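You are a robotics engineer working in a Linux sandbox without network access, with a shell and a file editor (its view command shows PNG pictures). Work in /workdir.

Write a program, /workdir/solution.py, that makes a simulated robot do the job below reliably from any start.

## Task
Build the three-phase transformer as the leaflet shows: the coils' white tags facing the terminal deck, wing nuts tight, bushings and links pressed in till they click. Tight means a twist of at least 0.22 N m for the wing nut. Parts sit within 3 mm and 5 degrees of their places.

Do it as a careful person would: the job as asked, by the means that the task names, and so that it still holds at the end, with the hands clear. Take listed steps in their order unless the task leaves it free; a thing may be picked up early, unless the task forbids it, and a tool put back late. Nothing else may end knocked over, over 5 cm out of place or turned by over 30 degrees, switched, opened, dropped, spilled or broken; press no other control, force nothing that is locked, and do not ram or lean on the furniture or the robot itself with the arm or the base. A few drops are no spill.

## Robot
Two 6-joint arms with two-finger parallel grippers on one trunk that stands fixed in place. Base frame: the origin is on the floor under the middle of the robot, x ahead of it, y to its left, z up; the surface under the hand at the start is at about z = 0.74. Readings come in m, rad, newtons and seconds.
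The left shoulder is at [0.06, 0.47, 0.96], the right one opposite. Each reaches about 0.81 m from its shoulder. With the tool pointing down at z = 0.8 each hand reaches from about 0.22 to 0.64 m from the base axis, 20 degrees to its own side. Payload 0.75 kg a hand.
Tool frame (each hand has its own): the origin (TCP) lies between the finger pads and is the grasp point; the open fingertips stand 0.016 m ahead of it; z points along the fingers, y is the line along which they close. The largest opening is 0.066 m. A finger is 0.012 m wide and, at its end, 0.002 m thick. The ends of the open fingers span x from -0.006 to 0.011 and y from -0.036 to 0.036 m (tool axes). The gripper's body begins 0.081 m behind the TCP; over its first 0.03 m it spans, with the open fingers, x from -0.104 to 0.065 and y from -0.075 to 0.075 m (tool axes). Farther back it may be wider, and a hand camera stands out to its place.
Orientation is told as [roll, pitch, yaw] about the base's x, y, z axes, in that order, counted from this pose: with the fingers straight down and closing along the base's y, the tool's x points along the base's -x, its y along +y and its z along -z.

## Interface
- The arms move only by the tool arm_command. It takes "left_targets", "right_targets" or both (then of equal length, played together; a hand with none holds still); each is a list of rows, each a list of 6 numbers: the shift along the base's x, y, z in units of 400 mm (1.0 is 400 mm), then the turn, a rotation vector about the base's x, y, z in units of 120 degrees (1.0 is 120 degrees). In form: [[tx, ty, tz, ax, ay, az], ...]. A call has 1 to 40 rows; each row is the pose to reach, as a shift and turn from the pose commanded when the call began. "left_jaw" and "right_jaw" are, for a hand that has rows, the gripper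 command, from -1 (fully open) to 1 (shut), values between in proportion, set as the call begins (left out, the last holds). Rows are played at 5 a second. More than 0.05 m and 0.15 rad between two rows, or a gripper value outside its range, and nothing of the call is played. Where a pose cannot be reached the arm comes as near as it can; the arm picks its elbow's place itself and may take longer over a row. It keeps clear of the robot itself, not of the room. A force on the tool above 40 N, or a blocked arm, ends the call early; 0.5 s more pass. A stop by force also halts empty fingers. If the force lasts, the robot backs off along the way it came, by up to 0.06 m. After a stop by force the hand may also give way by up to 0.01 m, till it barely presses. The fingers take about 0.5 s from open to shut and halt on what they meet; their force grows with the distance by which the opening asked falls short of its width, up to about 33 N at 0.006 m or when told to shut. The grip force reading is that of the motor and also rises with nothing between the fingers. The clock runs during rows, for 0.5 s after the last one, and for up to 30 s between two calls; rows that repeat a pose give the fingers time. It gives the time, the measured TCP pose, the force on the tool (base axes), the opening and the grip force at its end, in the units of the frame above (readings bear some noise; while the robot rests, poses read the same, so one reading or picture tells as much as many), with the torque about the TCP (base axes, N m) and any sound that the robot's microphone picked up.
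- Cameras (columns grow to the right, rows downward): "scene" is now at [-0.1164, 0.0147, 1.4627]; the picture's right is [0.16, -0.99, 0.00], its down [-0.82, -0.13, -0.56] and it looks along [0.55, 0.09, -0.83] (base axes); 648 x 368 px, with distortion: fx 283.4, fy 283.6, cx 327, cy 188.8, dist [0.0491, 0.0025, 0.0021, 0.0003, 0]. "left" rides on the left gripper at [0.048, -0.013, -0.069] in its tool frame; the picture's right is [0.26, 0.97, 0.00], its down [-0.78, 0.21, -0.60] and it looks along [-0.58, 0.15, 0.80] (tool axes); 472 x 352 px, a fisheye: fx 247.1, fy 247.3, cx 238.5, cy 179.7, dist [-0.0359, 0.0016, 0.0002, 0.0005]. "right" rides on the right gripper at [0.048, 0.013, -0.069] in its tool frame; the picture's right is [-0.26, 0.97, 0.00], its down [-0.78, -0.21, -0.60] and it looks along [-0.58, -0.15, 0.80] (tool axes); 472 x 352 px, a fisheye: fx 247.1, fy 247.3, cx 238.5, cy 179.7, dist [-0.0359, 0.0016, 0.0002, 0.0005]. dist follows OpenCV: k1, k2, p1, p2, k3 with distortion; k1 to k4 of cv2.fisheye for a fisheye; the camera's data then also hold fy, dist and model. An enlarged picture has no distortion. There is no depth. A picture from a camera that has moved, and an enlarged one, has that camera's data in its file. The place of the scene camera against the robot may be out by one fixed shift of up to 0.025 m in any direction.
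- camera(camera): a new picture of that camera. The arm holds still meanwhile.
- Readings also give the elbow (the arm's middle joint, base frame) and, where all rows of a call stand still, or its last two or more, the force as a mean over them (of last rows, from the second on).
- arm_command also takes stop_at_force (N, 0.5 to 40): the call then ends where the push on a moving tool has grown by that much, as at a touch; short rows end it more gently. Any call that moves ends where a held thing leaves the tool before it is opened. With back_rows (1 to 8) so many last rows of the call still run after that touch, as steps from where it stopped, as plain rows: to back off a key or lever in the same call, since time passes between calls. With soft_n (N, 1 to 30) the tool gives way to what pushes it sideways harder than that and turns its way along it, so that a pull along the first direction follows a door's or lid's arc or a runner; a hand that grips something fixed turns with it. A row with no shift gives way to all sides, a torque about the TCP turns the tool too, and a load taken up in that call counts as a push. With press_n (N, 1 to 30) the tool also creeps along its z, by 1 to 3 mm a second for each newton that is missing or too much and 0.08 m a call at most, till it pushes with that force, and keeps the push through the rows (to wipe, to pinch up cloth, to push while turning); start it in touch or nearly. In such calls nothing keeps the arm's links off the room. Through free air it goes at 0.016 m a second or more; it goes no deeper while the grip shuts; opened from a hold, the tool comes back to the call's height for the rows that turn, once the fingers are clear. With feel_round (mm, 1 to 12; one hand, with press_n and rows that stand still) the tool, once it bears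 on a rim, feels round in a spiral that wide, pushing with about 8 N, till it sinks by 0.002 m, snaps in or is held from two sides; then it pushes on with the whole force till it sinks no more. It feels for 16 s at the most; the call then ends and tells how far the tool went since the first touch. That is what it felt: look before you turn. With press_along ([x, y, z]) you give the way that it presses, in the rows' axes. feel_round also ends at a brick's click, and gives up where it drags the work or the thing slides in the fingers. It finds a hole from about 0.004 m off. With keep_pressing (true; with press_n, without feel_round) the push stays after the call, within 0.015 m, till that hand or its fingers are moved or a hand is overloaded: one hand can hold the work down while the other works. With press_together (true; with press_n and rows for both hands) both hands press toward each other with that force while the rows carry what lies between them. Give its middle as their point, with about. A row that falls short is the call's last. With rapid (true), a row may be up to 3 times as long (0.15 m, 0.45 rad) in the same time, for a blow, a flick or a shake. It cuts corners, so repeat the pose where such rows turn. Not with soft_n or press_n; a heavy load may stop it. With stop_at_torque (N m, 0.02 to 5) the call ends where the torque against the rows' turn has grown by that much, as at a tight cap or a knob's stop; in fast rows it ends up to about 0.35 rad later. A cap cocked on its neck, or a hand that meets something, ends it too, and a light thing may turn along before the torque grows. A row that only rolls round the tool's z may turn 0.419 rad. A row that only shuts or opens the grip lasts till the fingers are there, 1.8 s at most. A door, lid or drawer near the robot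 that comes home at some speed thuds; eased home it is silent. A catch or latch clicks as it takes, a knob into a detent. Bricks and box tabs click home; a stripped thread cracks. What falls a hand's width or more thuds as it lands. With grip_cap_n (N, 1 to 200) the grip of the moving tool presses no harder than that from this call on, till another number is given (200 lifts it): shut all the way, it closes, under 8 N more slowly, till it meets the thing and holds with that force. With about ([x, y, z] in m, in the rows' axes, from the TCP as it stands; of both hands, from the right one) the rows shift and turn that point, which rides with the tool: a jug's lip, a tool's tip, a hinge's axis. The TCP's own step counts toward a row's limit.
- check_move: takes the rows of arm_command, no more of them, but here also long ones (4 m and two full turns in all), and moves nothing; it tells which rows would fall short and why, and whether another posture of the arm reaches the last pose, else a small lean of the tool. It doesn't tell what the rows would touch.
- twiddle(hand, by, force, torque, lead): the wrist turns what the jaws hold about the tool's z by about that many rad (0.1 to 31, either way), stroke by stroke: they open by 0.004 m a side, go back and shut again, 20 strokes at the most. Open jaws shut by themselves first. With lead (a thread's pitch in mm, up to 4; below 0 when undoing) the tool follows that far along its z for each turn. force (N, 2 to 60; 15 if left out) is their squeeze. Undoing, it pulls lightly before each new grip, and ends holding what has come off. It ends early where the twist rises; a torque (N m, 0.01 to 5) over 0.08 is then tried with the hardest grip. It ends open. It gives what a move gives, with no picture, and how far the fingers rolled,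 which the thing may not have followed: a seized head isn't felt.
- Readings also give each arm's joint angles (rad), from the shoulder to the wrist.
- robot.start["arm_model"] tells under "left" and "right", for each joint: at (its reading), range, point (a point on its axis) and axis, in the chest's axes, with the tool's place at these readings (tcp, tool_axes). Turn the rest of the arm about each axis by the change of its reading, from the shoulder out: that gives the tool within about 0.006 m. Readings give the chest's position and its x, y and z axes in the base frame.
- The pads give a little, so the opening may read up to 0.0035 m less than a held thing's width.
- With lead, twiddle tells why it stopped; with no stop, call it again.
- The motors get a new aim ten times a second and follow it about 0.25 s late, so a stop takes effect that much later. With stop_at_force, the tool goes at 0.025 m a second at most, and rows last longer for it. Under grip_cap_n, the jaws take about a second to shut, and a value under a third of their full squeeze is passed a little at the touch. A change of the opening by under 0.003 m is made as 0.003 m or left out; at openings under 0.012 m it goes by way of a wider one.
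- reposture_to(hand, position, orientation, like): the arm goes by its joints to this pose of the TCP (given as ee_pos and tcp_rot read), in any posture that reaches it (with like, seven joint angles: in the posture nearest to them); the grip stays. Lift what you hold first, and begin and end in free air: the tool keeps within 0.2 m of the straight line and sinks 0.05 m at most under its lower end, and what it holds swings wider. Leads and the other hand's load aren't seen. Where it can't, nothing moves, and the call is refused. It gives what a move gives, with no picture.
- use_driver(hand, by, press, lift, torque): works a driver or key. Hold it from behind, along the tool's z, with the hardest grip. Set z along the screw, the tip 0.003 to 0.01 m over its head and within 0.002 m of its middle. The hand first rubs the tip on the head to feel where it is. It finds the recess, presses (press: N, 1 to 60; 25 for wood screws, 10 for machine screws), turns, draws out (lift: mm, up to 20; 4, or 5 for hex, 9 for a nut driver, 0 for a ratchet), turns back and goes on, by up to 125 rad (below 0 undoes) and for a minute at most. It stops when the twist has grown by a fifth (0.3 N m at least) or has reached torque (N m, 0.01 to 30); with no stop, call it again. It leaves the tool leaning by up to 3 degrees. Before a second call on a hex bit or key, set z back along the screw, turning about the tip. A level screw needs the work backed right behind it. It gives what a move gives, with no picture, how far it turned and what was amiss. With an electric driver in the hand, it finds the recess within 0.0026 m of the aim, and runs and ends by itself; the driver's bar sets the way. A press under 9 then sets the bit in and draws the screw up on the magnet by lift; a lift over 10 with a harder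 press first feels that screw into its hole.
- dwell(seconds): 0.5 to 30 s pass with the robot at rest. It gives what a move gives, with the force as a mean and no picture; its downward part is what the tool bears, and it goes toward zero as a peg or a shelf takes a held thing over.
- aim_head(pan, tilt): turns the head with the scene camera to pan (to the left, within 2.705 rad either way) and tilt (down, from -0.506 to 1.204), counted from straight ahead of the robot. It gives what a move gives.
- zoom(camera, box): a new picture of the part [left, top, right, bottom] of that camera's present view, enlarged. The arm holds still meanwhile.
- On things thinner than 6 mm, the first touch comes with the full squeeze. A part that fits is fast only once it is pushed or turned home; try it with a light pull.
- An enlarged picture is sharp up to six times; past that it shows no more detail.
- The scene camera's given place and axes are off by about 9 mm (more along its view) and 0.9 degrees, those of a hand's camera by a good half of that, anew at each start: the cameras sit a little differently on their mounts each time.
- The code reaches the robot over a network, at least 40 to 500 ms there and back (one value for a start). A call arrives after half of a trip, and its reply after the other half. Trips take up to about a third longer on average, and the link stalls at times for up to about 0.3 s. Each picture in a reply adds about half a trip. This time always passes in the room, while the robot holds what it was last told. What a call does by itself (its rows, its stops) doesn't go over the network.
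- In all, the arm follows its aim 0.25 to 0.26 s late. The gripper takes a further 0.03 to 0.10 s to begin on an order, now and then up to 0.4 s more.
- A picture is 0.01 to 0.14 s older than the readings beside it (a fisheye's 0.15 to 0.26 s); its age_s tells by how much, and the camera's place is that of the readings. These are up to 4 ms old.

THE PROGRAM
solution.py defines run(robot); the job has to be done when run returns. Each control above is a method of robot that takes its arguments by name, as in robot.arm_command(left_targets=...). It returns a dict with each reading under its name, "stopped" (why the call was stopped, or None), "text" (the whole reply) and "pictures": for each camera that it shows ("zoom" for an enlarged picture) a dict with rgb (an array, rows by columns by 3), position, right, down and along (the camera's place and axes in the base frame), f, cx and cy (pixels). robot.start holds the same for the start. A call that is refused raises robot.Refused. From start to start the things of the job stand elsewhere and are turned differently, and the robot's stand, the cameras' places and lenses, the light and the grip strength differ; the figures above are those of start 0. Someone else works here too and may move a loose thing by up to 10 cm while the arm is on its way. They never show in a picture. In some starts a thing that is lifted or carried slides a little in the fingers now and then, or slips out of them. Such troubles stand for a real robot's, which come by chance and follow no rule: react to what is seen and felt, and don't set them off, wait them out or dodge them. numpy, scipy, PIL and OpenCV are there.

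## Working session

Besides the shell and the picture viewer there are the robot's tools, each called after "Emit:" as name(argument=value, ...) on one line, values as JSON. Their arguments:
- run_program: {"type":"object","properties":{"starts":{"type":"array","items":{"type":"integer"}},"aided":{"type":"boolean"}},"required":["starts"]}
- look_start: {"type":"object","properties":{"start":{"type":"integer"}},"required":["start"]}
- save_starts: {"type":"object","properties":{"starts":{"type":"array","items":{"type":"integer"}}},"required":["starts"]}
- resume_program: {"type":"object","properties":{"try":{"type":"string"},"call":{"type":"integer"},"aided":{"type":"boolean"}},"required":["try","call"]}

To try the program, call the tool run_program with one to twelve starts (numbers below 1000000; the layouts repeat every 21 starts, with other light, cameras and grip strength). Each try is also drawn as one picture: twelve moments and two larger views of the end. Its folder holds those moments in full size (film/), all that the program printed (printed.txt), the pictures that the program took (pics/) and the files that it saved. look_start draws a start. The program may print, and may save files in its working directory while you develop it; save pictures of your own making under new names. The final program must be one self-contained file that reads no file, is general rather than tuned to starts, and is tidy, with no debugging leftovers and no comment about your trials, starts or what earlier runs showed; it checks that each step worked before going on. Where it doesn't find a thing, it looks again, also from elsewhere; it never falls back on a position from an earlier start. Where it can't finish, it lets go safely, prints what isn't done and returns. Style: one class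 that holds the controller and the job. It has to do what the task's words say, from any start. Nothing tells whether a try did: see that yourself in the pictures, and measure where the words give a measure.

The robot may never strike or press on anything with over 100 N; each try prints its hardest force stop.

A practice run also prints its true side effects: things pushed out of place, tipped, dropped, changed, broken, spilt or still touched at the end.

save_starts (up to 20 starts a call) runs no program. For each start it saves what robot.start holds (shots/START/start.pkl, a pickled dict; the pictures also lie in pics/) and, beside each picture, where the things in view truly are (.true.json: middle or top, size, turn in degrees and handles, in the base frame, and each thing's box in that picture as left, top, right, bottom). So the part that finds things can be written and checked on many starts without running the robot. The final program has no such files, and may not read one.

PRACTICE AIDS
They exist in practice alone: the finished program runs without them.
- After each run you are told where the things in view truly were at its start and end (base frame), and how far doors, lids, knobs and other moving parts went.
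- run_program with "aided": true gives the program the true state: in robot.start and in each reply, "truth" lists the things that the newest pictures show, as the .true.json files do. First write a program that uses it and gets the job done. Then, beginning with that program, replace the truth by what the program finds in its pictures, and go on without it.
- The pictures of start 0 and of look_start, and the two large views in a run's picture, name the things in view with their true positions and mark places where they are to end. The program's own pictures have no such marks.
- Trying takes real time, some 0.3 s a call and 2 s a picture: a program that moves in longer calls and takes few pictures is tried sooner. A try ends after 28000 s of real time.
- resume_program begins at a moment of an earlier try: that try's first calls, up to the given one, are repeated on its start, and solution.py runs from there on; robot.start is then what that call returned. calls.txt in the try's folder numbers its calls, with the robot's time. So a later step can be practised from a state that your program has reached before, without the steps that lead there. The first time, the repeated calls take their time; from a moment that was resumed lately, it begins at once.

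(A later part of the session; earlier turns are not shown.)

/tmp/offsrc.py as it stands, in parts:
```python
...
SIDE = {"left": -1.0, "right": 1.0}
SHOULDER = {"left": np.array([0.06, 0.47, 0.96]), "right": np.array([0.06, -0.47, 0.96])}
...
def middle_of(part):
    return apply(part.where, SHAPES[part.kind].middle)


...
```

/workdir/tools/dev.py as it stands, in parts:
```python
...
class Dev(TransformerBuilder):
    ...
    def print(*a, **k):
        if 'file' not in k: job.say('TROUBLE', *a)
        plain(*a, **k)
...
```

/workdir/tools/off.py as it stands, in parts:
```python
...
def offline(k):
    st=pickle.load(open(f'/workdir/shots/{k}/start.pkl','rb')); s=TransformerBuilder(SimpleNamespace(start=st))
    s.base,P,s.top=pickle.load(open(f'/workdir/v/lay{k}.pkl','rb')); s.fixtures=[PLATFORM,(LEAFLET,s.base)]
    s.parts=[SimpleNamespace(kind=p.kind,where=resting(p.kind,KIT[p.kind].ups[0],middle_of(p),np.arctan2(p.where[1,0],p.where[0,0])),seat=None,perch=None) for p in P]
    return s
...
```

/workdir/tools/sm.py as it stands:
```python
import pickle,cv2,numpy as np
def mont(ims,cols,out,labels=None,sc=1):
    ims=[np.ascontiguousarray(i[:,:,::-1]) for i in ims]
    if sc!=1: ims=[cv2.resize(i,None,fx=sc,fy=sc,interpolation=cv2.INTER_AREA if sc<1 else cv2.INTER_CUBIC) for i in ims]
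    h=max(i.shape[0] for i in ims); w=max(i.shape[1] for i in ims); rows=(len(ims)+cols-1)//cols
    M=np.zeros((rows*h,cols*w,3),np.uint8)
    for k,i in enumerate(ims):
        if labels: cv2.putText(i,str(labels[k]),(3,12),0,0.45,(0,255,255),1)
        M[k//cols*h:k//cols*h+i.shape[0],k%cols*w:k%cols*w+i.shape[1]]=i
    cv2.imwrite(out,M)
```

```bash
cd /workdir && cat src/finding.py src/models.py; cat tools/off.py tools/rep.py tools/pl1.py
```

```text
# ---------------------------------------------------------------- finding things on the table

CELL = 0.002
MAP_X, MAP_Y = np.arange(0.16, 0.9, CELL), np.arange(-0.76, 0.76, CELL)


def resting(kind, up, place, yaw):
    """The pose of a part that lies on the table with its direction up on top and its middle over the place."""
    body = SHAPES[kind]
    tipped = spin(0, np.arccos(up[2])) if abs(up[2]) > 0.99 else turn(unit(np.cross(up, Z)) * np.arccos(up[2]))
    rotation = spin(2, yaw) @ tipped
    return pose((*(place[:2] - (rotation @ body.middle)[:2]), TABLE - (body.corners @ up).min()), rotation)


def middle_of(part):
    return apply(part.where, SHAPES[part.kind].middle)


def covered(view, others):
    """A mask of what these things cover in the view."""
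    mask = np.zeros(view.rgb.shape[:2], np.float32)
    for body, where, _ in others:
        for solid in body.solids:
            pixels, depth = project(view, apply(where, solid))
            if depth.min() > 0.01:
                cv2.fillConvexPoly(mask, cv2.convexHull(pixels.round().astype(np.int32)), 1.0)
    return cv2.dilate(mask, np.ones((5, 5)))


def table_map(views, height, others):
    """The views' colours, seen from above at that height over the table, and which view shows each cell (or -1)."""
    cells = np.stack(np.meshgrid(MAP_X, MAP_Y, [TABLE + height], indexing="ij"), -1)[:, :, 0]
    colours, source, best = np.zeros(cells.shape, np.float32), np.full(cells.shape[:2], -1), np.zeros(cells.shape[:2])
    for i, view in enumerate(views):
        pixels, depth = project(view, cells)
        inside = np.minimum(pixels, view.size - 1 - pixels).min(-1) * depth / view.f * (depth > 0.03)
        better = (inside > best) & (sample(covered(view, others), pixels) == 0)
        colours[better], source[better] = sample(smoothed(view, 0.7), pixels)[better], i
        best[better] = inside[better]
    return colours, source


def bare_table(colours, source):
    return likeness(tint(colours), PAINTS.index("table")) * (source >= 0)


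def table_top(views):
    """A mask of the map's cells that belong to the table."""
    bare = cv2.blur(bare_table(*table_map(views, 0.0, ())), (5, 5)) > 0.4
    _, labels = cv2.connectedComponents(cv2.erode(bare.astype(np.uint8), np.ones((5, 5))))
    middle = np.bincount(labels[(labels > 0) & (np.abs(MAP_Y) < 0.4)], minlength=2)
    cells = np.argwhere(np.isin(labels, np.nonzero(middle > 0.1 * middle.max())[0]))
    return cv2.fillConvexPoly(np.zeros(bare.shape, np.uint8), cv2.convexHull(cells[:, ::-1].astype(np.int32)), 1)


def blots(views, kind, top, others):
    """Places on the table's top where the views show much of the kind's paint, each with the view that shows it."""
    body, paint = SHAPES[kind], KIT[kind].paint
    colours, source = table_map(views, np.ptp(body.corners @ KIT[kind].ups[0]) * 0.6, others)
    alike, bare, light = likeness(tint(colours), paint) * (source >= 0) * top, bare_table(colours, source), colours.max(-1)
    shade = light / (cv2.blur(bare * light, (61, 61)) / (cv2.blur(bare, (61, 61)) + 1e-4) + 1e-4)
    alike *= {"white": np.clip((shade - 0.8) * 3, 0, 1), "grey": np.clip((1.1 - shade) * 5, 0, 1)}.get(PAINTS[paint], 1)
    spread = np.sort(np.ptp(body.corners, axis=0))[1] / CELL
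    near, wide = (cv2.GaussianBlur(alike, (0, 0), share * spread) for share in (0.35, 1.2))
    strength = near - 0.7 * wide
    rows, columns = np.nonzero((strength >= cv2.dilate(strength, np.ones((15, 15)))) & (strength > 0.04))
    source = cv2.dilate(source.astype(np.int16), np.ones((21, 21))) * (source < 0) + source * (source >= 0)
    return [(np.array([MAP_X[rows[i]], MAP_Y[columns[i]]]), views[source[rows[i], columns[i]]])
            for i in np.argsort(-strength[rows, columns])]


def tag_turn(view, body, where, others):
    """The turn about a coil's axis that brings its tag to where the view shows white, and how clearly it does."""
    angles = np.arange(180) * np.pi / 90
    profile = np.array([(r, 0, 56.3) for r in (24, 25.5, 27)] + [(29.4, 0, z) for z in (50, 45, 40, 18, 14)]) * MM
    points, normals = (np.einsum("aij,pj->api", where[:3, :3] @ spin(2, angles), rows).reshape(-1, 3)
                       for rows in (profile, np.array([Z] * 3 + [X] * 5)))
    points += where[:3, 3]
    pixels, facing = project(view, points)[0], (unit(view.where[:3, 3] - points) * normals).sum(1)
    seen = ((pixels > 1) & (pixels < view.size - 2)).all(1) & (facing > 0.15)
    for blocker, place, grow in [(body, where, -0.0012)] + list(others):
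        seen &= ~hidden(view.where[:3, 3], points, blocker, place, grow)
    colours = sample(smoothed(view, 0.7), pixels.reshape(180, -1, 2))
    white, seen = likeness(tint(colours), PAINTS.index("white")), seen.reshape(180, -1) * 1.0

    def around(values, half):
        return sum(np.roll(values, shift, 0) for shift in range(-half, half + 1))

    on, count = around(white * seen, 7), around(seen, 7)
    beside, rest = around(white * seen, 16) - on, around(seen, 16) - count
    gain = ((on - count * beside / np.maximum(rest, 1)) * (rest > 3)).sum(1) / np.sqrt(15 * count.sum(1) + 200)
    return wrap(angles[np.argmax(gain)]), gain.max()


def fit_part(views, kind, start, expected, prior, others, reaches):
    """Fit a part to the views; a turned part is not let spin, except that a coil follows its tag."""
    body, axis = SHAPES[kind], np.r_[0, 0, 0, expected[:3, 2]]
    fit = refine(views, body, start, expected, prior + np.outer(axis, axis) * 1e5 * (kind in TURNED), others, reaches)
    angle, tag = tag_turn(views[0], body, fit.where, others) if kind in COILS else (0, 0)
    if tag > 0.3:
        spun = pose(rotation=spin(2, angle))
        other = refine(views, body, fit.where @ spun, expected @ spun, prior + np.outer(axis, axis) * 1e3, others,
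                       reaches[-4:])
        fit = other if other.score > fit.score - 0.04 else fit
    fit.kind, fit.tag = kind, tag
    return fit


def match(view, kind, place, ups, others, radius):
    """The best fit to the view of a part of this kind that lies within radius of the place."""
    body, eye, tries = SHAPES[kind], view.where[:3, 3], []
    for up in ups:
        copies = 1 if abs(up[2]) < 0.99 else 24 if kind in TURNED else 2
        for yaw in np.arange(0, 2 * np.pi / copies - 0.01, np.pi / 12 if body.reach < 0.055 else np.pi / 24):
            where = resting(kind, up, place, yaw)
            slid, strength = slide(view, body, where, radius, others)
            ray, middle = apply(slid, body.middle) - eye, apply(where, body.middle)
            tries.append((strength, pose(eye + ray * (middle - eye)[2] / ray[2] - middle) @ where))
    fits = []
    for _, where in sorted(tries, key=lambda entry: -entry[0])[:4]:
        fit = fit_part([view], kind, where, where, belief((15, 15, 3), (2, 2, 20)), others, (7, 5, 4, 3, 3))
        whole = len(outline(view, body, fit.where).index)
        fit.merit = fit.support / (0.7 * fit.count + 0.3 * whole + 5)
        fits.append(fit)
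    return max(fits, key=lambda fit: fit.merit)


def overlap(kind, where, things):
    """How deep a part at this pose would lie within these things."""
    points = apply(where, SHAPES[kind].corners * 0.9 + SHAPES[kind].middle * 0.1)
    return -clearance(points, np.zeros(len(points)), things, 0.001)


def seek(views, kind, count, top, others, ups):
    """Up to count parts of this kind that the views show beside the other things."""
    fits, radius = [], max(0.012, 0.5 * SHAPES[kind].reach)
    for place, view in blots(views, kind, top, others)[:count + 5]:
        fits.append(match(view, kind, place, ups, others, radius))
        if fits[-1].merit > 0.3 and radius > 0.02:
            fits.append(match(view, kind, middle_of(fits[-1]), ups, others, 0.012))
    found = []
    for fit in sorted(fits, key=lambda fit: -fit.merit):
        taken = list(others) + [(SHAPES[kind], part.where) for part in found]
        apart = all(np.linalg.norm(middle_of(fit) - middle_of(part)) > 0.015 for part in found)
        if fit.merit > 0.42 and len(found) < count and apart and overlap(kind, fit.where, taken) < 0.004:
            found.append(fit)
    return found
# ---------------------------------------------------------------- the kit and the gripper

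TABLE = 0.74
PITCH = 68.0
LIMB_FOOT, LIMB_TOP, STUD_TOP = 34.0, 112.0, 142.5
DECK, PIN_X, PIN_TOP, SOCKET_X, SOCKET_TOP = 22.0, -64.2, 35.2, -98.2, 31.5


def base_shape():
    pieces = [box((-119, 35), (-119, 119), (0, 12.4), "grey", seen=False),
              box((-114.8, -44.4), (-97.5, 97.5), (12.4, DECK), "brown", step=4),
              box((-12.7, 12.7), (-82, 82), (12, LIMB_FOOT - 1), "grey", seen=False)]
    for s in (-1, 1):
        pieces += [box(sorted((s * 12.5, s * 21.4)), (-97.7, 97.7), (12.4, LIMB_FOOT), "maroon", step=4),
                   rod(3, (LIMB_TOP, STUD_TOP), "steel", (0, s * PITCH), 0.8, 2)]
        pieces += [rod(10.85, (DECK, SOCKET_TOP), "blue", (SOCKET_X, s * y), 1.5, 2.5) for y in (22, 46.1)]
    for y, paint in ((PITCH, "yellow"), (0, "green"), (-PITCH, "red")):
        pieces += [rod(12.75, (LIMB_FOOT - 1, LIMB_TOP), "grey", (0, y), 1.5),
                   rod(2.5, (DECK, PIN_TOP), "brass", (PIN_X, y), 1.2, 2),
                   box((-104.9, -90.8), (y - 8, y + 8), (DECK, DECK + 0.3), paint, step=2.5)]
    return shape(*pieces)


def tube(bore, radius, height, paint, lead, bands=()):
    wall = [(radius - 0.7, 0), (radius, 0.7), (radius, height - 0.7), (radius - 0.7, height)]
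    stripes = [(radius, z, p) for low, high in bands for z, p in ((low, "copper"), (high, paint))]
    mouth = [(bore, lead), (bore + lead, 0)]
    before, after = mouth + wall[:2], wall[2:] + [(bore + lead, height), (bore, height - lead)] + mouth
    return lathe([(r, z, paint) for r, z in before] + stripes + [(r, z, paint) for r, z in after],
                 solids=[(bore, wall)], step=2.5)


def outer_coil(paint):
    return shape(tube(20.5, 29, 56, paint, 2, [(4, 13.8), (42.2, 52)]),
                 box((22.4, 30.1), (-7.1, 7.1), (11.8, 56.4), "white", step=1.2))


def nut_shape():
    boss = [(7.2, 0), (8, 0.8), (8, 11.4), (7.2, 12.2)]
    wing = [(5, 1.6), (14, 5), (18, 11), (18, 19), (15, 22), (10, 21), (5, 9.9)]
    return shape(lathe([(r, z, "brass") for r, z in [(0, 0)] + boss + [(0, 12.2)]], solids=[(0, boss)], step=1.2),
                 *[hull([(s * x, y, z) for x, z in wing for y in (-2, 2)], "brass", step=1.2) for s in (-1, 1)])


def bushing_shape():
    foot = [(10.7, 0), (11.7, 1), (11.7, 13), (10.7, 14)]
    sheds = [[(8, z - 2), (12.8, z - 0.3), (12.8, z + 0.3), (8, z + 3)] for z in (16, 25.7, 35.6)]
    profile = [(r, z, "brass") for r, z in [(0, 0)] + foot[:3]]
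    profile += [(r, z, "white") for r, z in foot[3:] + sum(sheds, [])[1:] + [(8, 42.8)]]
    profile += [(r, z, "brass") for r, z in [(5.9, 42.8), (5.9, 46.9), (2.9, 46.9), (2.9, 53), (0, 53)]]
    stretches = [foot, [(8, 14), (8, 42.8)], [(5.9, 42.8), (5.9, 46.9)], [(2.9, 46.9), (2.9, 53)]] + sheds
    return shape(lathe(profile, solids=[(0, s) for s in stretches], step=1.5))


def link_shape():
    pin = [(1.1, -8.0), (1.9, -6.4), (1.9, 0)]
    return shape(box((-18, 18), (-7.1, 7.1), (0, 26.2), "blue", 1.0, step=2),
                 *[lathe([(r, z, "brass") for r, z in [(0, -8.3)] + pin], (x, 0), 0.8, [(0, pin)]) for x in (-12, 12)])


def yoke_shape():
    return shape(box((-81, 81), (-12, 12), (0, 21), "grey", sharp=True),
                 *[box((x - 6.5, x + 6.5), (-6.5, 6.5), (20.9, 21.1), "white", step=2) for x in (-PITCH, PITCH)])


def rest_shape():
    return shape(box((-52, 52), (-23, 23), (0, 4.5), "tan"),
                 *[box((x - 9, x + 9), (-14, 14), (4.5, 22), "tan", step=6) for x in (-27, 27)])


def finger_pieces(opening):
    tip = [(-2.5, 0, 16), (7.5, 0, 16), (-2.5, 1.67, 16), (7.5, 1.67, 16)]
    waist = [(-15.2, 3.44, -20), (17.5, 3.44, -20), (-15.2, 18, -20), (14.4, 18, -20)]
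    root = [(x, y, z) for x, z in ((-26, -50), (24, -40), (-26, -81), (22, -81)) for y in (7, 31)]
    pieces = []
    for s in (-1, 1):
        end, rest = (np.array(c) * [1, s, 1] + [0, s * opening / MM / 2, 0] for c in (tip + waist, waist + root))
        pieces += [hull(end, "dark", step=1.5), hull(rest, "dark", seen=False)]
        pieces[-2].edges = pieces[-2].edges[pieces[-2].edges[:, 2] > -0.019]
    return pieces


def palm_pieces(hand):
    side = SIDE[hand]
    blocks = [((-20, 26), (-75, 75), (-111, -81)), ((-22, 26), (-18, 18), (-150, -111)),
              ((-104, -58), (-22, 22), (-128, -84)), ((-60, -20), (-14, 14), (-140, -108)),
              ((26, 50), (side * 8 - 7, side * 8 + 7), (-98, -80)), ((45, 65), (side * 15 - 9, side * 15 + 9), (-90, -70)),
              ((-24, 24), (-30, 30), (-220, -150))]
    return [box(*b, "dark", seen=False) for b in blocks]


@cache
def fingers_shape(millimetres):
    return shape(*finger_pieces(millimetres * MM))


@cache
def gripper_skin(hand, millimetres):
    """Points on the gripper at that opening, and the room that each should keep from other things."""
    pieces = finger_pieces(millimetres * MM)
    groups = [(pieces[::2], 0.003, 0.001), (pieces[1::2], 0.007, 0.003), (palm_pieces(hand), 0.011, 0.005)]
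    points = [skin([s for p in group for s in p.solids], spacing) for group, spacing, _ in groups]
    return np.vstack(points), np.concatenate([np.full(len(p), g[2]) for p, g in zip(points, groups)])


BASE = base_shape()
SHAPES = {"ring": shape(tube(13.55, 28, 11, "tan", 0.9)),
          "inner": shape(tube(13.4, 19.5, 64, "white", 2.3, [(4.5, 59.5)])),
          "yellow": outer_coil("yellow"), "green": outer_coil("green"), "red": outer_coil("red"),
          "yoke": yoke_shape(), "nut": nut_shape(), "bushing": bushing_shape(), "link": link_shape(),
          "rest": rest_shape()}
PLATFORM = (shape(box((-300, 170), (-700, 700), (700, 840), "dark", seen=False)), pose())
LEAFLET = shape(hull([(x, y, z) for x, z in ((125, 0), (255, 280), (320, 280), (320, 0)) for y in (-220, 220)], "white",
                     seen=False))
CLUTTER = shape(box((150, 800), (-700, 700), (700, 810), "dark", seen=False))
"""offline planner harness: s=offline(k) gives a builder with the surveyed layout k"""
import os,sys,subprocess,pickle,time
src=''
for f in 'head kin shapes vision models consts grips finding control survey planning handling mounting job'.split():
    if os.path.exists(f'/workdir/src/{f}.py'): src+=open(f'/workdir/src/{f}.py').read()+'\n\n'
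open('/tmp/offsrc.py','w').write(src); exec(compile(src,'/tmp/offsrc.py','exec'))
from sm import mont
np.set_printoptions(suppress=True,linewidth=170,precision=3)
def offline(k):
    st=pickle.load(open(f'/workdir/shots/{k}/start.pkl','rb')); s=TransformerBuilder(SimpleNamespace(start=st))
    s.base,P,s.top=pickle.load(open(f'/workdir/v/lay{k}.pkl','rb')); s.fixtures=[PLATFORM,(LEAFLET,s.base)]
    s.parts=[SimpleNamespace(kind=p.kind,where=resting(p.kind,KIT[p.kind].ups[0],middle_of(p),np.arctan2(p.where[1,0],p.where[0,0])),seat=None,perch=None) for p in P]
    return s
def desc(T): return f'h{np.degrees(np.arctan2(T[1,2],T[0,2])):.0f}t{np.degrees(np.arccos(-T[2,2])):.0f}'+('F' if T[2,0]>0 else '')
def at(run,call):
    """state of a run at a call (from the last checkpoint, log and views)"""
    import glob; d=f'/workdir/runs/{run}/'; n=max(k for k in (int(f.split('_')[-1][:-4]) for f in glob.glob(d+'ckpt_*')) if k<=call)
    s=TransformerBuilder.__new__(TransformerBuilder); vars(s).update(pickle.load(open(d+f'ckpt_{n}.pkl','rb')))
    if n<call:
        L=pickle.load(open(d+'log.pkl','rb')); V=[v for v in pickle.load(open(d+'views.pkl','rb')) if v['n']<=call][-1]
        s.take_readings([e['reply'] for e in L[:call] if 'left_ee_pos' in e['reply']][-1])
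        for a,h in zip(s.arms,V['held']):
            if h: a.held=min(s.loose(h[0]),key=lambda p:np.linalg.norm(p.where[:3,3]-s.tool(a)[:3,3])); a.grip=h[1]
    return s
"""rep.py run-number [starts]: compact report"""
import sys,glob,re
for d in sorted(glob.glob(f'/workdir/runs/{int(sys.argv[1]):03d}_start*'),key=lambda d:int(d.split('start')[1])):
    if len(sys.argv)>2 and d.split('start')[1] not in sys.argv[2:]: continue
    try: L=open(d+'/say.txt').read().split('\n')
    except FileNotFoundError: continue
    out=[]
    for l in L:
        m=re.match(r'\[(\d+) v(-?\d+) (\d+)s\] (.*)',l)
        if not m:
            if l.strip(): out.append('\n'+l[:150])
            continue
        n,v,t,x=m.groups()
        if x.startswith('MOVE'): w=x.split(); out.append({'rough':'R','relay':'v','seat':''}[w[3]]+(w[1][:3] if w[3]!='relay' else ''))
        elif x.startswith('INSPECT'): out.append('ok' if ' True ' in x else f'\n  <{n} v{v} {x[:130]}>')
        elif x.startswith(('TROUBLE','GAVE','CRASH','SEARCH')) or (x.startswith('SURVEY') and '[]' not in x): out.append(f'\n  <{n} v{v} {x[:110]}>')
        elif 'robot:' in x and 'snap' not in x and 'torque' not in x: out.append(f'[{n}:'+re.sub(r'stopped in row \d+ \(\w+ hand\): |the commanded.*','',x.split("['")[1] if "['" in x else x)[:48]+']')
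        elif x.startswith('real'): out.append(f'| {t}s {x}')
    print(d.split('/')[-1],' '.join(out))
"""dry run of the whole plan on the offline layouts"""
from off import *
for k in map(int,sys.argv[1:]):
    s=offline(k); t0=time.time(); out=[]
    for p in [p for p in s.loose() if p.kind!='rest' and s.hemmed_in(p)]:
        m=s.plan_shift(p); out.append(f'EARLY {p.kind}:'+(f'{m.part.kind}{m.cost:.1f}' if m else 'none'))
        if m: m.part.where=m.end
    for place in s.seats:
        o=place.kind[:3]
        for i in range(6):
            m=s.next_move(place)
            if m is None:
                p=(s.loose(place.kind) or [None])[0]
                if p: gs=s.seat_stations(p,place); ok=s.cheapest(p,[(g,g) for g in gs]); o+=f':NONE(seat {ok and ok.arm.hand[0]+desc(ok.put)} {middle_of(p)[:2]})'; p.where=s.base@place.where; p.seat=place
                break
            if m.grip is None: o+=f'[R {m.part.kind[:3]} {m.cost:.1f} {desc(m.take)} r{np.degrees(np.arcsin(m.take[2,1])):.0f} w{m.width*1000:.0f}]'
            elif not m.release: o+='v'
            if m.release:
                o+=f'{m.cost-RELAY_COST:.0f}'+(f'd{m.release.gap*1000:.0f}' if m.release.gap else '')+(f'({desc(m.put)} L{m.release.lean} b{solve_arm(m.arm.hand,m.put)[2]-ELBOW_SET:.2f})' if place.kind=='yoke' else ''); m.part.where=s.base@place.where; m.part.seat=place; break
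            m.part.where=m.end
        out.append(o)
    print(k,' '.join(out),f't{time.time()-t0:.0f}',flush=True)
```

View /workdir/start0/pics/000_scene.png

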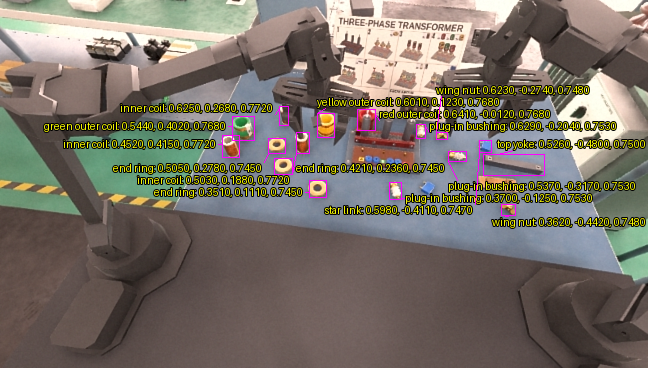

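```bash
cd /workdir && cat tools/cap.py tools/wt.py | cut -c1-260; python tools/rep.py 22 | cut -c1-400
```

```text
from off import *
import glob
W=dict(yoke=6.3,inner=2.0,green=2.7,yellow=2.7,red=2.7,ring=0.3)
def M(h,q,load):
    t,p,ax=chain(h,q); u=np.cross(ax[1],Z)
    return 1.61*np.sin(q[1]+.1)+5.1*np.sin(q[1]+ELBOW_SET)+4.18*np.sin(q[1]+q[2])+t[:3,2]@u+load*(t[:3,3]-p[0])@u
for d in sorted(sum((glob.glob(f'/workdir/runs/{r}*') for r in sys.argv[1:]),[])):
    L=pickle.load(open(d+'/log.pkl','rb')); V=pickle.load(open(d+'/views.pkl','rb')); prev=None; R={h:[] for h in SIDE}
    for e in L:
        r=e['reply']
        if e['name']!='arm_command': continue
        for i,h in enumerate(SIDE):
            if h+'_targets' in e['args'] and prev is not None:
                vs=[v for v in V if v['n']<e['n']]; nx=[v for v in V if v['n']>e['n']]
                k=None
                for v in vs[-1:]+nx[:1]:
                    if v['held'][i] and r[h+'_gripper_force']>20: k=v['held'][i][0]
                q0,q=prev[0][i],e['motors'][i]; rows=np.array(e['args'][h+'_targets'])*ROW_UNITS
                T=chain(h,q0)[0]; qs=solve_arm(h,np.array([nudged(T,w,T[:3,3]) for w in rows])); want=qs[:,1].min()-q0[1]
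                if want<-0.04: R[h].append((round(M(h,q0,W.get(k,0)),1),e['n'],k and k[:3],round(want,2),round(q[1]-q0[1],2),len(rows),round(r['time']-prev[1],1),'STOP' if r['stopped'] else ''))
        prev=e['motors'],r['time']
    for h in SIDE: print(d[-10:],h[0],' '.join(str(x).replace(' ','').replace("'",'').replace('np.float64','') for x in sorted(R[h],reverse=True)[:6]))
from off import *
import collections,glob
D=collections.defaultdict(list)
for d in sorted(glob.glob('/workdir/runs/022*')):
    L=pickle.load(open(d+'/log.pkl','rb')); V=pickle.load(open(d+'/views.pkl','rb')); prev=None
    held={v['n']:v['held'] for v in V}
    for e in L:
        r=e['reply']
        if e['name']!='arm_command': continue
        for i,h in enumerate(SIDE):
            if h+'_targets' in e['args'] and prev is not None and e['n']+1 in held:
                q=e['motors'][i]; J=jacobian(h,q); tau=J.T@np.r_[r[h+'_ft_force'],r[h+'_torque']]
                k=held[e['n']+1][i]; k=k[0] if k else 'none'; k='coil' if k in COILS else k
                D[k].append((tau,-J[2],np.sign(q-prev[i])*(np.abs(q-prev[i])>0.01)))
        prev=e['motors']
for k,R in D.items():
    out=[]
    for j in (1,2,4):
        A=np.array([[r[1][j],r[2][j]] for r in R if r[2][j]]); b=np.array([r[0][j] for r in R if r[2][j]]); x=np.linalg.lstsq(A,b,rcond=None)[0]; out.append((x.round(2),len(b),int((A[:,1]>0).sum())))
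    print(k,out)
L=pickle.load(open('/workdir/runs/022_start1/log.pkl','rb'))
for n in (726,727,729): e=L[n-1]; print(n,e['motors'][1],strain('right',e['motors'][1],0),len(e['args']['right_targets']),(np.array(e['args']['right_targets'])[:5,:3]*400).round().tolist(),e['reply']['right_ft_force'])
022_start1 v v rin ok v 
  <120 v43 TROUBLE ring: the grip is not sound> rin ok v v v v v v v v v v v v v v 
  <382 v128 GAVE UP ring a ring could not be fitted> inn ok inn ok v inn 
  <479 v153 INSPECT inner False 0.38 [0. 0. 0.] [0. 0. 0.] [('TRUE', [570, -248, 806], -121.0, 0)]> 
  <479 v153 TROUBLE inner: the part does not sit right> 
  <487 v161 SURVEY missing ['inner']> 
  <488 v162 INSPECT inner False 0.38 [0. 0. 0.] [0. 0. 0.] [('TRUE', [570, -248, 806], -121.0, 0)]> 
  <496 v170 SURVEY missing ['inner']> 
  <527 v180 SEARCH 10 missing ['inner']> 
  <527 v180 TROUBLE inner: no part is within reach> 
  <538 v188 SURVEY missing ['inner']> 
  <539 v189 INSPECT inner False 0.38 [0. 0. 0.] [0. 0. 0.] [('TRUE', [570, -248, 806], -121.0, 0)]> 
  <547 v197 SURVEY missing ['inner']> 
  <578 v207 SEARCH 10 missing ['inner']> 
  <578 v207 TROUBLE inner: no part is within reach> 
  <589 v215 SURVEY missing ['inner']> 
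  <590 v216 INSPECT inner False 0.38 [0. 0. 0.] [0. 0. 0.] [('TRUE', [570, -248, 806], -121.0, 0)]> 
  <598 v224 SURVEY missing ['inner']> 
  <629 v234 SEARCH 10 missing ['inner']> 
  <629 v234 TROUBLE inner: no part is within reach> 
  <640 v242 SURVEY missing ['inner']> 
  <641 v243 INSPECT inner False 0.38 [0. 0. 0.] [0. 0. 0.] [('TRUE', [570, -248, 806], -121.0, 0)]> 
  <641 v243 GAVE UP inner dev: enough tries> v gre ok v yel ok red [729:the arm was blocked; ] 
  <729 v270 TROUBLE red: no way to the seat> 
  <746 v280 SURVEY missing ['inner']> red 
  <769 v287 INSPECT red False 0.35 [0. 0. 0.] [0. 0. 0.] [('TRUE', [569, -248, 802], -88.0, 0)]> 
  <769 v287 TROUBLE red: the part does not sit right> 
  <777 v295 SURVEY missing ['red', 'inner']> 
  <778 v296 INSPECT red False 0.35 [0. 0. 0.] [0. 0. 0.] [('TRUE', [569, -248, 802], -88.0, 0)]> 
  <786 v304 SURVEY missing ['red', 'inner']> 
  <817 v314 SEARCH 10 missing ['red', 'inner']> 
  <817 v314 TROUBLE red: no part is within reach> 
  <828 v322 SURVEY missing ['red', 'inner']> 
  <829 v323 INSPECT red False 0.36 [0. 0. 0.] [0. 0. 0.] [('TRUE', [569, -248, 802], -88.0, 0)]> 
  <837 v331 SURVEY missing ['red', 'inner']> 
  <868 v341 SEARCH 10 missing ['red', 'inner']> 
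  <868 v341 TROUBLE red: no part is within reach> 
  <879 v349 SURVEY missing ['red', 'inner']> 
  <880 v350 INSPECT red False 0.36 [0. 0. 0.] [0. 0. 0.] [('TRUE', [569, -248, 802], -88.0, 0)]> 
  <880 v350 GAVE UP red dev: enough tries> yok 
  <890 v354 TROUBLE yoke: no way to the seat> 
  <890 v354 GAVE UP yoke no way to the free place> 
  <890 v354 TROUBLE Stopped: no way to the free place> 
  <890 v354 TROUBLE Not done: ring, inner, red, yoke, nut, nut, bushing, bushing, bushing, link, link> | 1662s real 1689
022_start4 rin ok rin ok v rin ok inn ok inn ok v inn ok gre ok yel ok v red ok Ryok 
  <339 v105 TROUBLE yoke: no way to the free place> 
  <339 v105 GAVE UP yoke no way to the free place> 
  <339 v105 TROUBLE Stopped: no way to the free place> 
  <339 v105 TROUBLE Not done: yoke, nut, nut, bushing, bushing, bushing, link, link> | 763s real 820
022_start5 v 
  <62 v26 TROUBLE ring: the part is not where it was seen> v rin ok rin ok v rin ok inn ok inn ok inn ok gre 
  <270 v91 INSPECT green False 0.75 [ 0.3 -0.5 -0.1] [0.1 0.2 3.2] [('TRUE', [569, -30, 813], -87.0, 0)]> 
  <270 v91 TROUBLE green: the part does not sit right> 
  <279 v100 INSPECT green False 0.75 [ 0.3 -0.5 -0.2] [0.1 0.3 3.1] [('TRUE', [569, -30, 813], -87.0, 0)]> gre 
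  <289 v103 TROUBLE green: the hand did not rise> 
  <289 v103 GAVE UP green no room to put the part down> 
  <289 v103 TROUBLE Stopped: no room to put the part down> 
  <289 v103 TROUBLE Not done: green, yellow, red, yoke, nut, nut, bushing, bushing, bushing, link, link> | 624s real 675
022_start8 
  <58 v25 SURVEY missing ['link']> 
  <91 v35 SEARCH 10 missing ['link']> rin ok rin ok v v rin ok inn [201:the held thing left the tool; ] 
  <201 v67 TROUBLE inner: the part slipped out of the fingers> 
  <212 v75 SURVEY missing ['link']> inn [222:the held thing left the tool; ] 
  <222 v78 TROUBLE inner: the part slipped out of the fingers> 
  <233 v86 SURVEY missing ['link']> inn ok inn ok inn ok v gre ok yel ok red ok Ryok Ryok 
  <412 v138 TROUBLE yoke: no way to the free place> 
  <412 v138 GAVE UP yoke no way to the free place> 
  <412 v138 TROUBLE Stopped: no way to the free place> 
  <412 v138 TROUBLE Not done: yoke, nut, nut, bushing, bushing, bushing, link, link> | 814s real 872
```

```bash
cd /workdir && cat tools/lg.py | cut -c1-300; cd tools; python - <<'E'
from off import *
for k in range(10):
    s=offline(k)
    for p in s.parts:
        if p.kind=='yoke':
            m=middle_of(p); print(k,'base',s.base[:2,3].round(2),'yoke',m[:2].round(3),'yaw',round(np.degrees(np.arctan2(p.where[1,0],p.where[0,0]))),'r',[round(np.linalg.norm((m-SHOULDER[h])[:2]),3) for h in SIDE],'seat r',[round(np.linalg.norm((s.base[:3,3]-SHOULDER[h])[:2]),3) for h in SIDE])
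E
```

```text
"""lg.py run first last hand: joint readings, forces per call"""
from lib import *
L=pickle.load(open(f'../runs/{sys.argv[1]}/log.pkl','rb')); h=sys.argv[4] if len(sys.argv)>4 else 'right'
for e in L[int(sys.argv[2])-1:int(sys.argv[3])]:
    r=e['reply']
    if h+'_ee_pos' not in r: print(e['n'],e['name']); continue
    rows=e['args'].get(h+'_targets'); 
    print(e['n'],e['name'][:4],f"{r['time']:.0f}",np.array(r[h+'_ee_pos'])*1000,'q',np.delete(r[h+'_joint angles'],2),'F',np.round(r[h+'_ft_force']),'T',r[h+'_torque'],'rows',rows and len(rows),rows and (np.array(rows[-1])*ROW_UNITS*1000).round(0))
0 base [ 0.57 -0.08] yoke [ 0.525 -0.479] yaw 83 r [np.float64(1.057), np.float64(0.465)] seat r [np.float64(0.75), np.float64(0.642)]
1 base [ 0.57 -0.18] yoke [ 0.578 -0.495] yaw 52 r [np.float64(1.095), np.float64(0.519)] seat r [np.float64(0.826), np.float64(0.586)]
2 base [0.57 0.12] yoke [ 0.633 -0.092] yaw 82 r [np.float64(0.802), np.float64(0.686)] seat r [np.float64(0.619), np.float64(0.78)]
3 base [ 0.62 -0.13] yoke [ 0.622 -0.463] yaw 10 r [np.float64(1.089), np.float64(0.562)] seat r [np.float64(0.821), np.float64(0.655)]
4 base [ 0.62 -0.03] yoke [ 0.693 -0.215] yaw 101 r [np.float64(0.933), np.float64(0.682)] seat r [np.float64(0.751), np.float64(0.712)]
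5 base [ 0.57 -0.03] yoke [ 0.281 -0.473] yaw 46 r [np.float64(0.968), np.float64(0.221)] seat r [np.float64(0.714), np.float64(0.674)]
6 base [0.57 0.02] yoke [ 0.643 -0.143] yaw 95 r [np.float64(0.846), np.float64(0.668)] seat r [np.float64(0.681), np.float64(0.708)]
7 base [ 0.57 -0.08] yoke [ 0.687 -0.393] yaw 70 r [np.float64(1.067), np.float64(0.631)] seat r [np.float64(0.75), np.float64(0.642)]
8 base [0.57 0.02] yoke [ 0.73 -0.29] yaw 123 r [np.float64(1.013), np.float64(0.694)] seat r [np.float64(0.68), np.float64(0.707)]
9 base [0.57 0.02] yoke [ 0.691 -0.337] yaw -1 r [np.float64(1.024), np.float64(0.645)] seat r [np.float64(0.681), np.float64(0.707)]
```

```bash
cd /workdir && grep -E "MOVE" runs/022_start1/say.txt | sed -n 1,12p | cut -c1-200; grep -E "MOVE" runs/022_start8/say.txt | cut -c1-200; sed -n '/^\[19[2-9] /p;/^\[20[01] /p;/^\[21[3-9] /p;/^\[22[0-2] /p' runs/022_start8/say.txt | cut -c1-220
```

```text
[59 v25 119s] MOVE ring left relay 6.5 [435. 266. 744.] h154t6F h135t5F [380. 140. 740.] w56 a0
[75 v30 178s] MOVE ring left relay 5.4 [555.  25. 745.] h-75t35 h0t35 [360. -80. 740.] w56 a0
[91 v35 206s] MOVE ring right seat d0 L0 2.7 [361. -80. 746.] h60t15 h74t15 [ 570. -188.  774.] w56 a0
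[113 v41 258s] MOVE ring left relay 6.0 [380. 142. 744.] h133t15F h135t15F [380. 140. 740.] w56 a0
[131 v51 284s] MOVE ring right seat d15 L0 3.4 [327. 136. 745.] h59t25 h74t25 [ 571. -120.  789.] w56 a0
[156 v58 338s] MOVE ring left relay 5.1 [543. 262. 745.] h155t5F h135t5F [380. 140. 740.] w56 a0
[172 v63 366s] MOVE ring left relay 5.1 [379. 142. 744.] h130t5F h135t5F [380. 140. 740.] w56 a0
[188 v68 386s] MOVE ring left relay 5.1 [381. 140. 744.] h129t5F h135t5F [380. 140. 740.] w56 a0
[204 v73 406s] MOVE ring left relay 5.1 [381. 139. 744.] h130t5F h135t5F [380. 140. 740.] w56 a0
[220 v78 427s] MOVE ring left relay 5.1 [381. 141. 744.] h131t5F h135t5F [380. 140. 740.] w56 a0
[237 v83 449s] MOVE ring left relay 5.1 [381. 140. 744.] h131t5F h135t5F [380. 140. 740.] w56 a0
[254 v88 470s] MOVE ring left relay 5.1 [380. 140. 744.] h130t5F h135t5F [380. 140. 740.] w56 a0
[91 v35 224s] MOVE ring left seat d15 L0 3.9 [529. 270. 745.] h75t45 h-0t45 [567.  19. 789.] w56 a0
[113 v41 275s] MOVE ring left seat d0 L0 2.7 [281. 377. 745.] h-120t25 h-75t25 [567.  87. 774.] w56 a0
[136 v48 316s] MOVE ring left relay 5.9 [633. 166. 745.] h-75t35 h-75t35 [ 340. -140.  740.] w56 a0
[152 v53 344s] MOVE ring right relay 5.0 [ 342. -139.  743.] h-135t5F h180t5F [ 500. -500.  740.] w56 a0
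[170 v58 379s] MOVE ring right seat d0 L0 2.5 [ 504. -499.  747.] h-135t35 h75t35 [567. -49. 774.] w56 a0
[193 v65 422s] MOVE inner left seat d0 L0 3.0 [342. 289. 769.] h134t45F h-15t45F [567.  19. 785.] w39 a0
[212 v75 444s] MOVE inner left seat d0 L0 3.0 [384. 218. 769.] h-165t45 h-15t45 [567.  19. 785.] w39 a0
[233 v86 480s] MOVE inner left seat d0 L0 3.1 [459. 255. 758.] h92t35 h-15t55F [567.  19. 785.] w39 a0
[259 v92 542s] MOVE inner left seat d0 L0 2.8 [340. 289. 769.] h-165t25 h-45t25 [567.  87. 785.] w39 a0
[280 v99 581s] MOVE inner left seat d15 L0 4.2 [603. 361. 769.] h-90t55 h-30t55 [567. -49. 800.] w39 a0
[303 v106 625s] MOVE green left relay 6.8 [739. 408. 767.] h-8t34 h-135t35 [500. 240. 740.] w58 a0
[321 v111 657s] MOVE green left seat d0 L0 3.6 [501. 240. 769.] h74t36F h-75t35F [567.  19. 785.] w58 a0
[351 v118 706s] MOVE yellow left seat d0 L0 3.0 [393. 133. 765.] h80t25 h-45t25 [567.  87. 785.] w58 a0
[374 v125 748s] MOVE red left seat d15 L0 5.2 [637. 275. 766.] h-71t45 h-45t45 [567. -49. 800.] w58 a0
[397 v132 790s] MOVE yoke right rough 2.4 [ 729. -291.  751.] h-4t36F h-154t36F [ 340. -140.  740.] w29 a0
[402 v134 803s] MOVE yoke right rough 3.8 [ 735. -293.  745.] h-14t40F h-164t40F [ 340. -140.  741.] w32 a0
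[193 v65 422s] INSPECT ring True 0.83 [ 0.  -0.3  0.1] [-0.   0.2  0. ] [('TRUE', [570, -48, 779], 109.0, 0)]
[193 v65 422s] MOVE inner left seat d0 L0 3.0 [342. 289. 769.] h134t45F h-15t45F [567.  19. 785.] w39 a0
[196 v66 430s]    part inner 0.81/141 [-4.   0.2  2.1] [-0.   0.7  0. ]
[197 v66 431s]      glide True err [ 0.7 -1.4  2.7] [-6. -5.  1.] F [ 4. -3. -2.] w 54.8
[198 v67 431s]    part inner 0.74/152 [ 0.3 -0.7  0.5] [ 0.  -0.1  0. ]
[199 v67 433s]      glide True err [-0.1  1.3  0.2] [ 3.  1. -1.] F [ 1. -1.  1.] w 54.8
[200 v67 434s]      shut w 38.0 g 33.0 T [-0.05  0.18  0.09]
[201 v67 436s]    robot: arm_command ['stopped in row 6 (left hand): the held thing left the tool; the commanded pose is now the measured one'] stopped in row 6 (left hand): the held thing left the tool; the commanded po
[201 v67 436s] TROUBLE inner: the part slipped out of the fingers
[215 v76 461s]    part inner 0.89/158 [-4.  -1.2  2.7] [ 0.2 -0.7  0. ]
[216 v76 463s]      glide True err [ 1.9 -0.8  2.4] [-3. -0.  4.] F [ 5. -2. -2.] w 55.0
[217 v77 463s]    part inner 0.87/159 [0.2 0.3 0.3] [ 0.   0.1 -0. ]
[218 v77 464s]      glide True err [ 0.1 -0.3 -0.3] [ 1. -5. -1.] F [ 6. -2. -2.] w 55.0
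[219 v77 465s]      shut w 38.2 g 32.9 T [-0.03  0.03 -0.02]
[220 v77 467s]      glide True err [-0.5  0.4 -0.2] [-0. -1. -3.] F [ 2. -1. -5.] w 38.2
[221 v78 467s]    load True 0.8 2 [-0.9  0.1  0.2] [ 0.1 -0.1 -0.1]
[222 v78 471s]    robot: arm_command ['stopped in row 14 (left hand): the held thing left the tool; the commanded pose is now the measured one'] stopped in row 14 (left hand): the held thing left the tool; the commanded 
[222 v78 471s] TROUBLE inner: the part slipped out of the fingers
```

```bash
cd /workdir/tools && python vw.py 022_start8 26-29 4 0.8 2>&1 | tail -3; cat vw.py | cut -c1-250
```

```text
"""vw.py run first last [cols] [scale] [raw]: montage of logged views with the best fit drawn in"""
from lib import *
V=pickle.load(open(f'../runs/{sys.argv[1]}/views.pkl','rb')); ims=[]; labs=[]
idx=[i for part in sys.argv[2].split(',') for i in (range(int(part.split('-')[0]),int(part.split('-')[-1])+1))]
cols=int(sys.argv[3]) if len(sys.argv)>3 else 4; sc=float(sys.argv[4]) if len(sys.argv)>4 else 0.7
for i in idx:
    if i>=len(V): break
    r=V[i]; rgb=cv2.imdecode(r['rgb'],1); v=SimpleNamespace(rgb=(rgb/255).astype(np.float32),where=r['where'],f=r['f'],centre=r['centre'],size=np.array(rgb.shape[1::-1]),blurred={})
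    items=[]; lab=f"{i} {r['camera'][0]}"
    if r['fits'] and len(sys.argv)<=5:
        f=max(r['fits'],key=lambda f:f[2]); oth=[(fingers_shape(round(o/MM)),t,0.001) for o,t in zip(r['openings'],r['tools'])]
        items=[(BASE if f[0]=='base' else SHAPES[f[0]],f[1],oth)]; lab+=f' {f[0]} {f[2]:.2f}'
    im=overlay(v,items,1)
    if im.shape[1]>472: im=im[:,88:560]
    ims.append(im); labs.append(lab)
mont(ims,cols,'../v/t0.png',labs,sc)
```

View /workdir/v/t0.png

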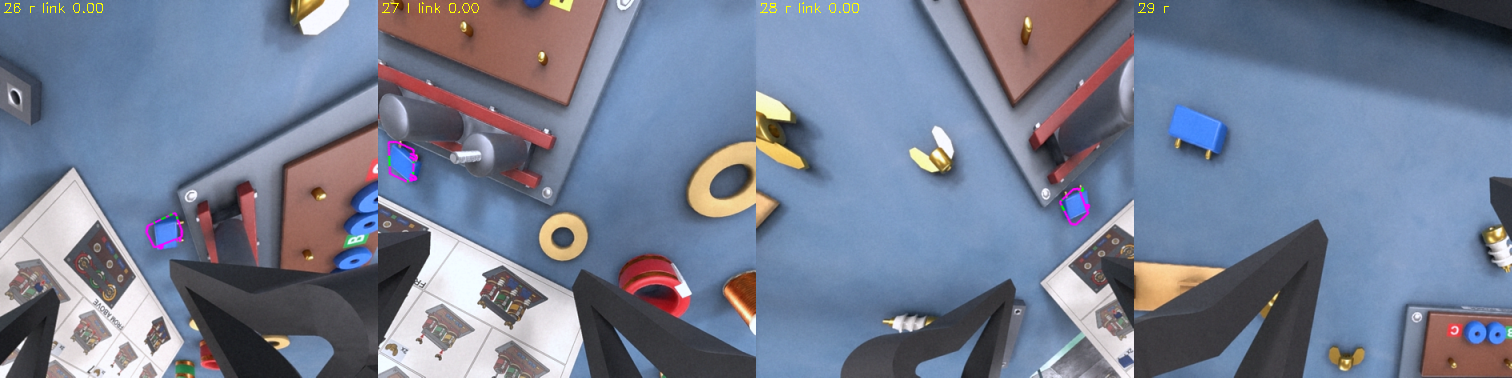

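```bash
cd /workdir && ls runs/022_start8/ | head -50 | tr '\n' ' '; grep -n "" runs/022_start8/printed.txt | tail -30 | cut -c1-260; ls runs/022_start8/film
```

```text
calls.txt ckpt_113.pkl ckpt_136.pkl ckpt_152.pkl ckpt_170.pkl ckpt_193.pkl ckpt_212.pkl ckpt_233.pkl ckpt_259.pkl ckpt_280.pkl ckpt_303.pkl ckpt_321.pkl ckpt_351.pkl ckpt_374.pkl ckpt_397.pkl ckpt_402.pkl ckpt_91.pkl film film.png log.pkl pics printed.txt say.txt solution.py views.pkl 1:inner: the part slipped out of the fingers
2:inner: the part slipped out of the fingers
3:yoke: no way to the free place
4:Stopped: no way to the free place
5:Not done: yoke, nut, nut, bushing, bushing, bushing, link, link
00_0s.png
01_28s.png
02_70s.png
03_98s.png
04_146s.png
05_184s.png
06_253s.png
07_324s.png
08_402s.png
09_513s.png
10_669s.png
11_814s.png
```

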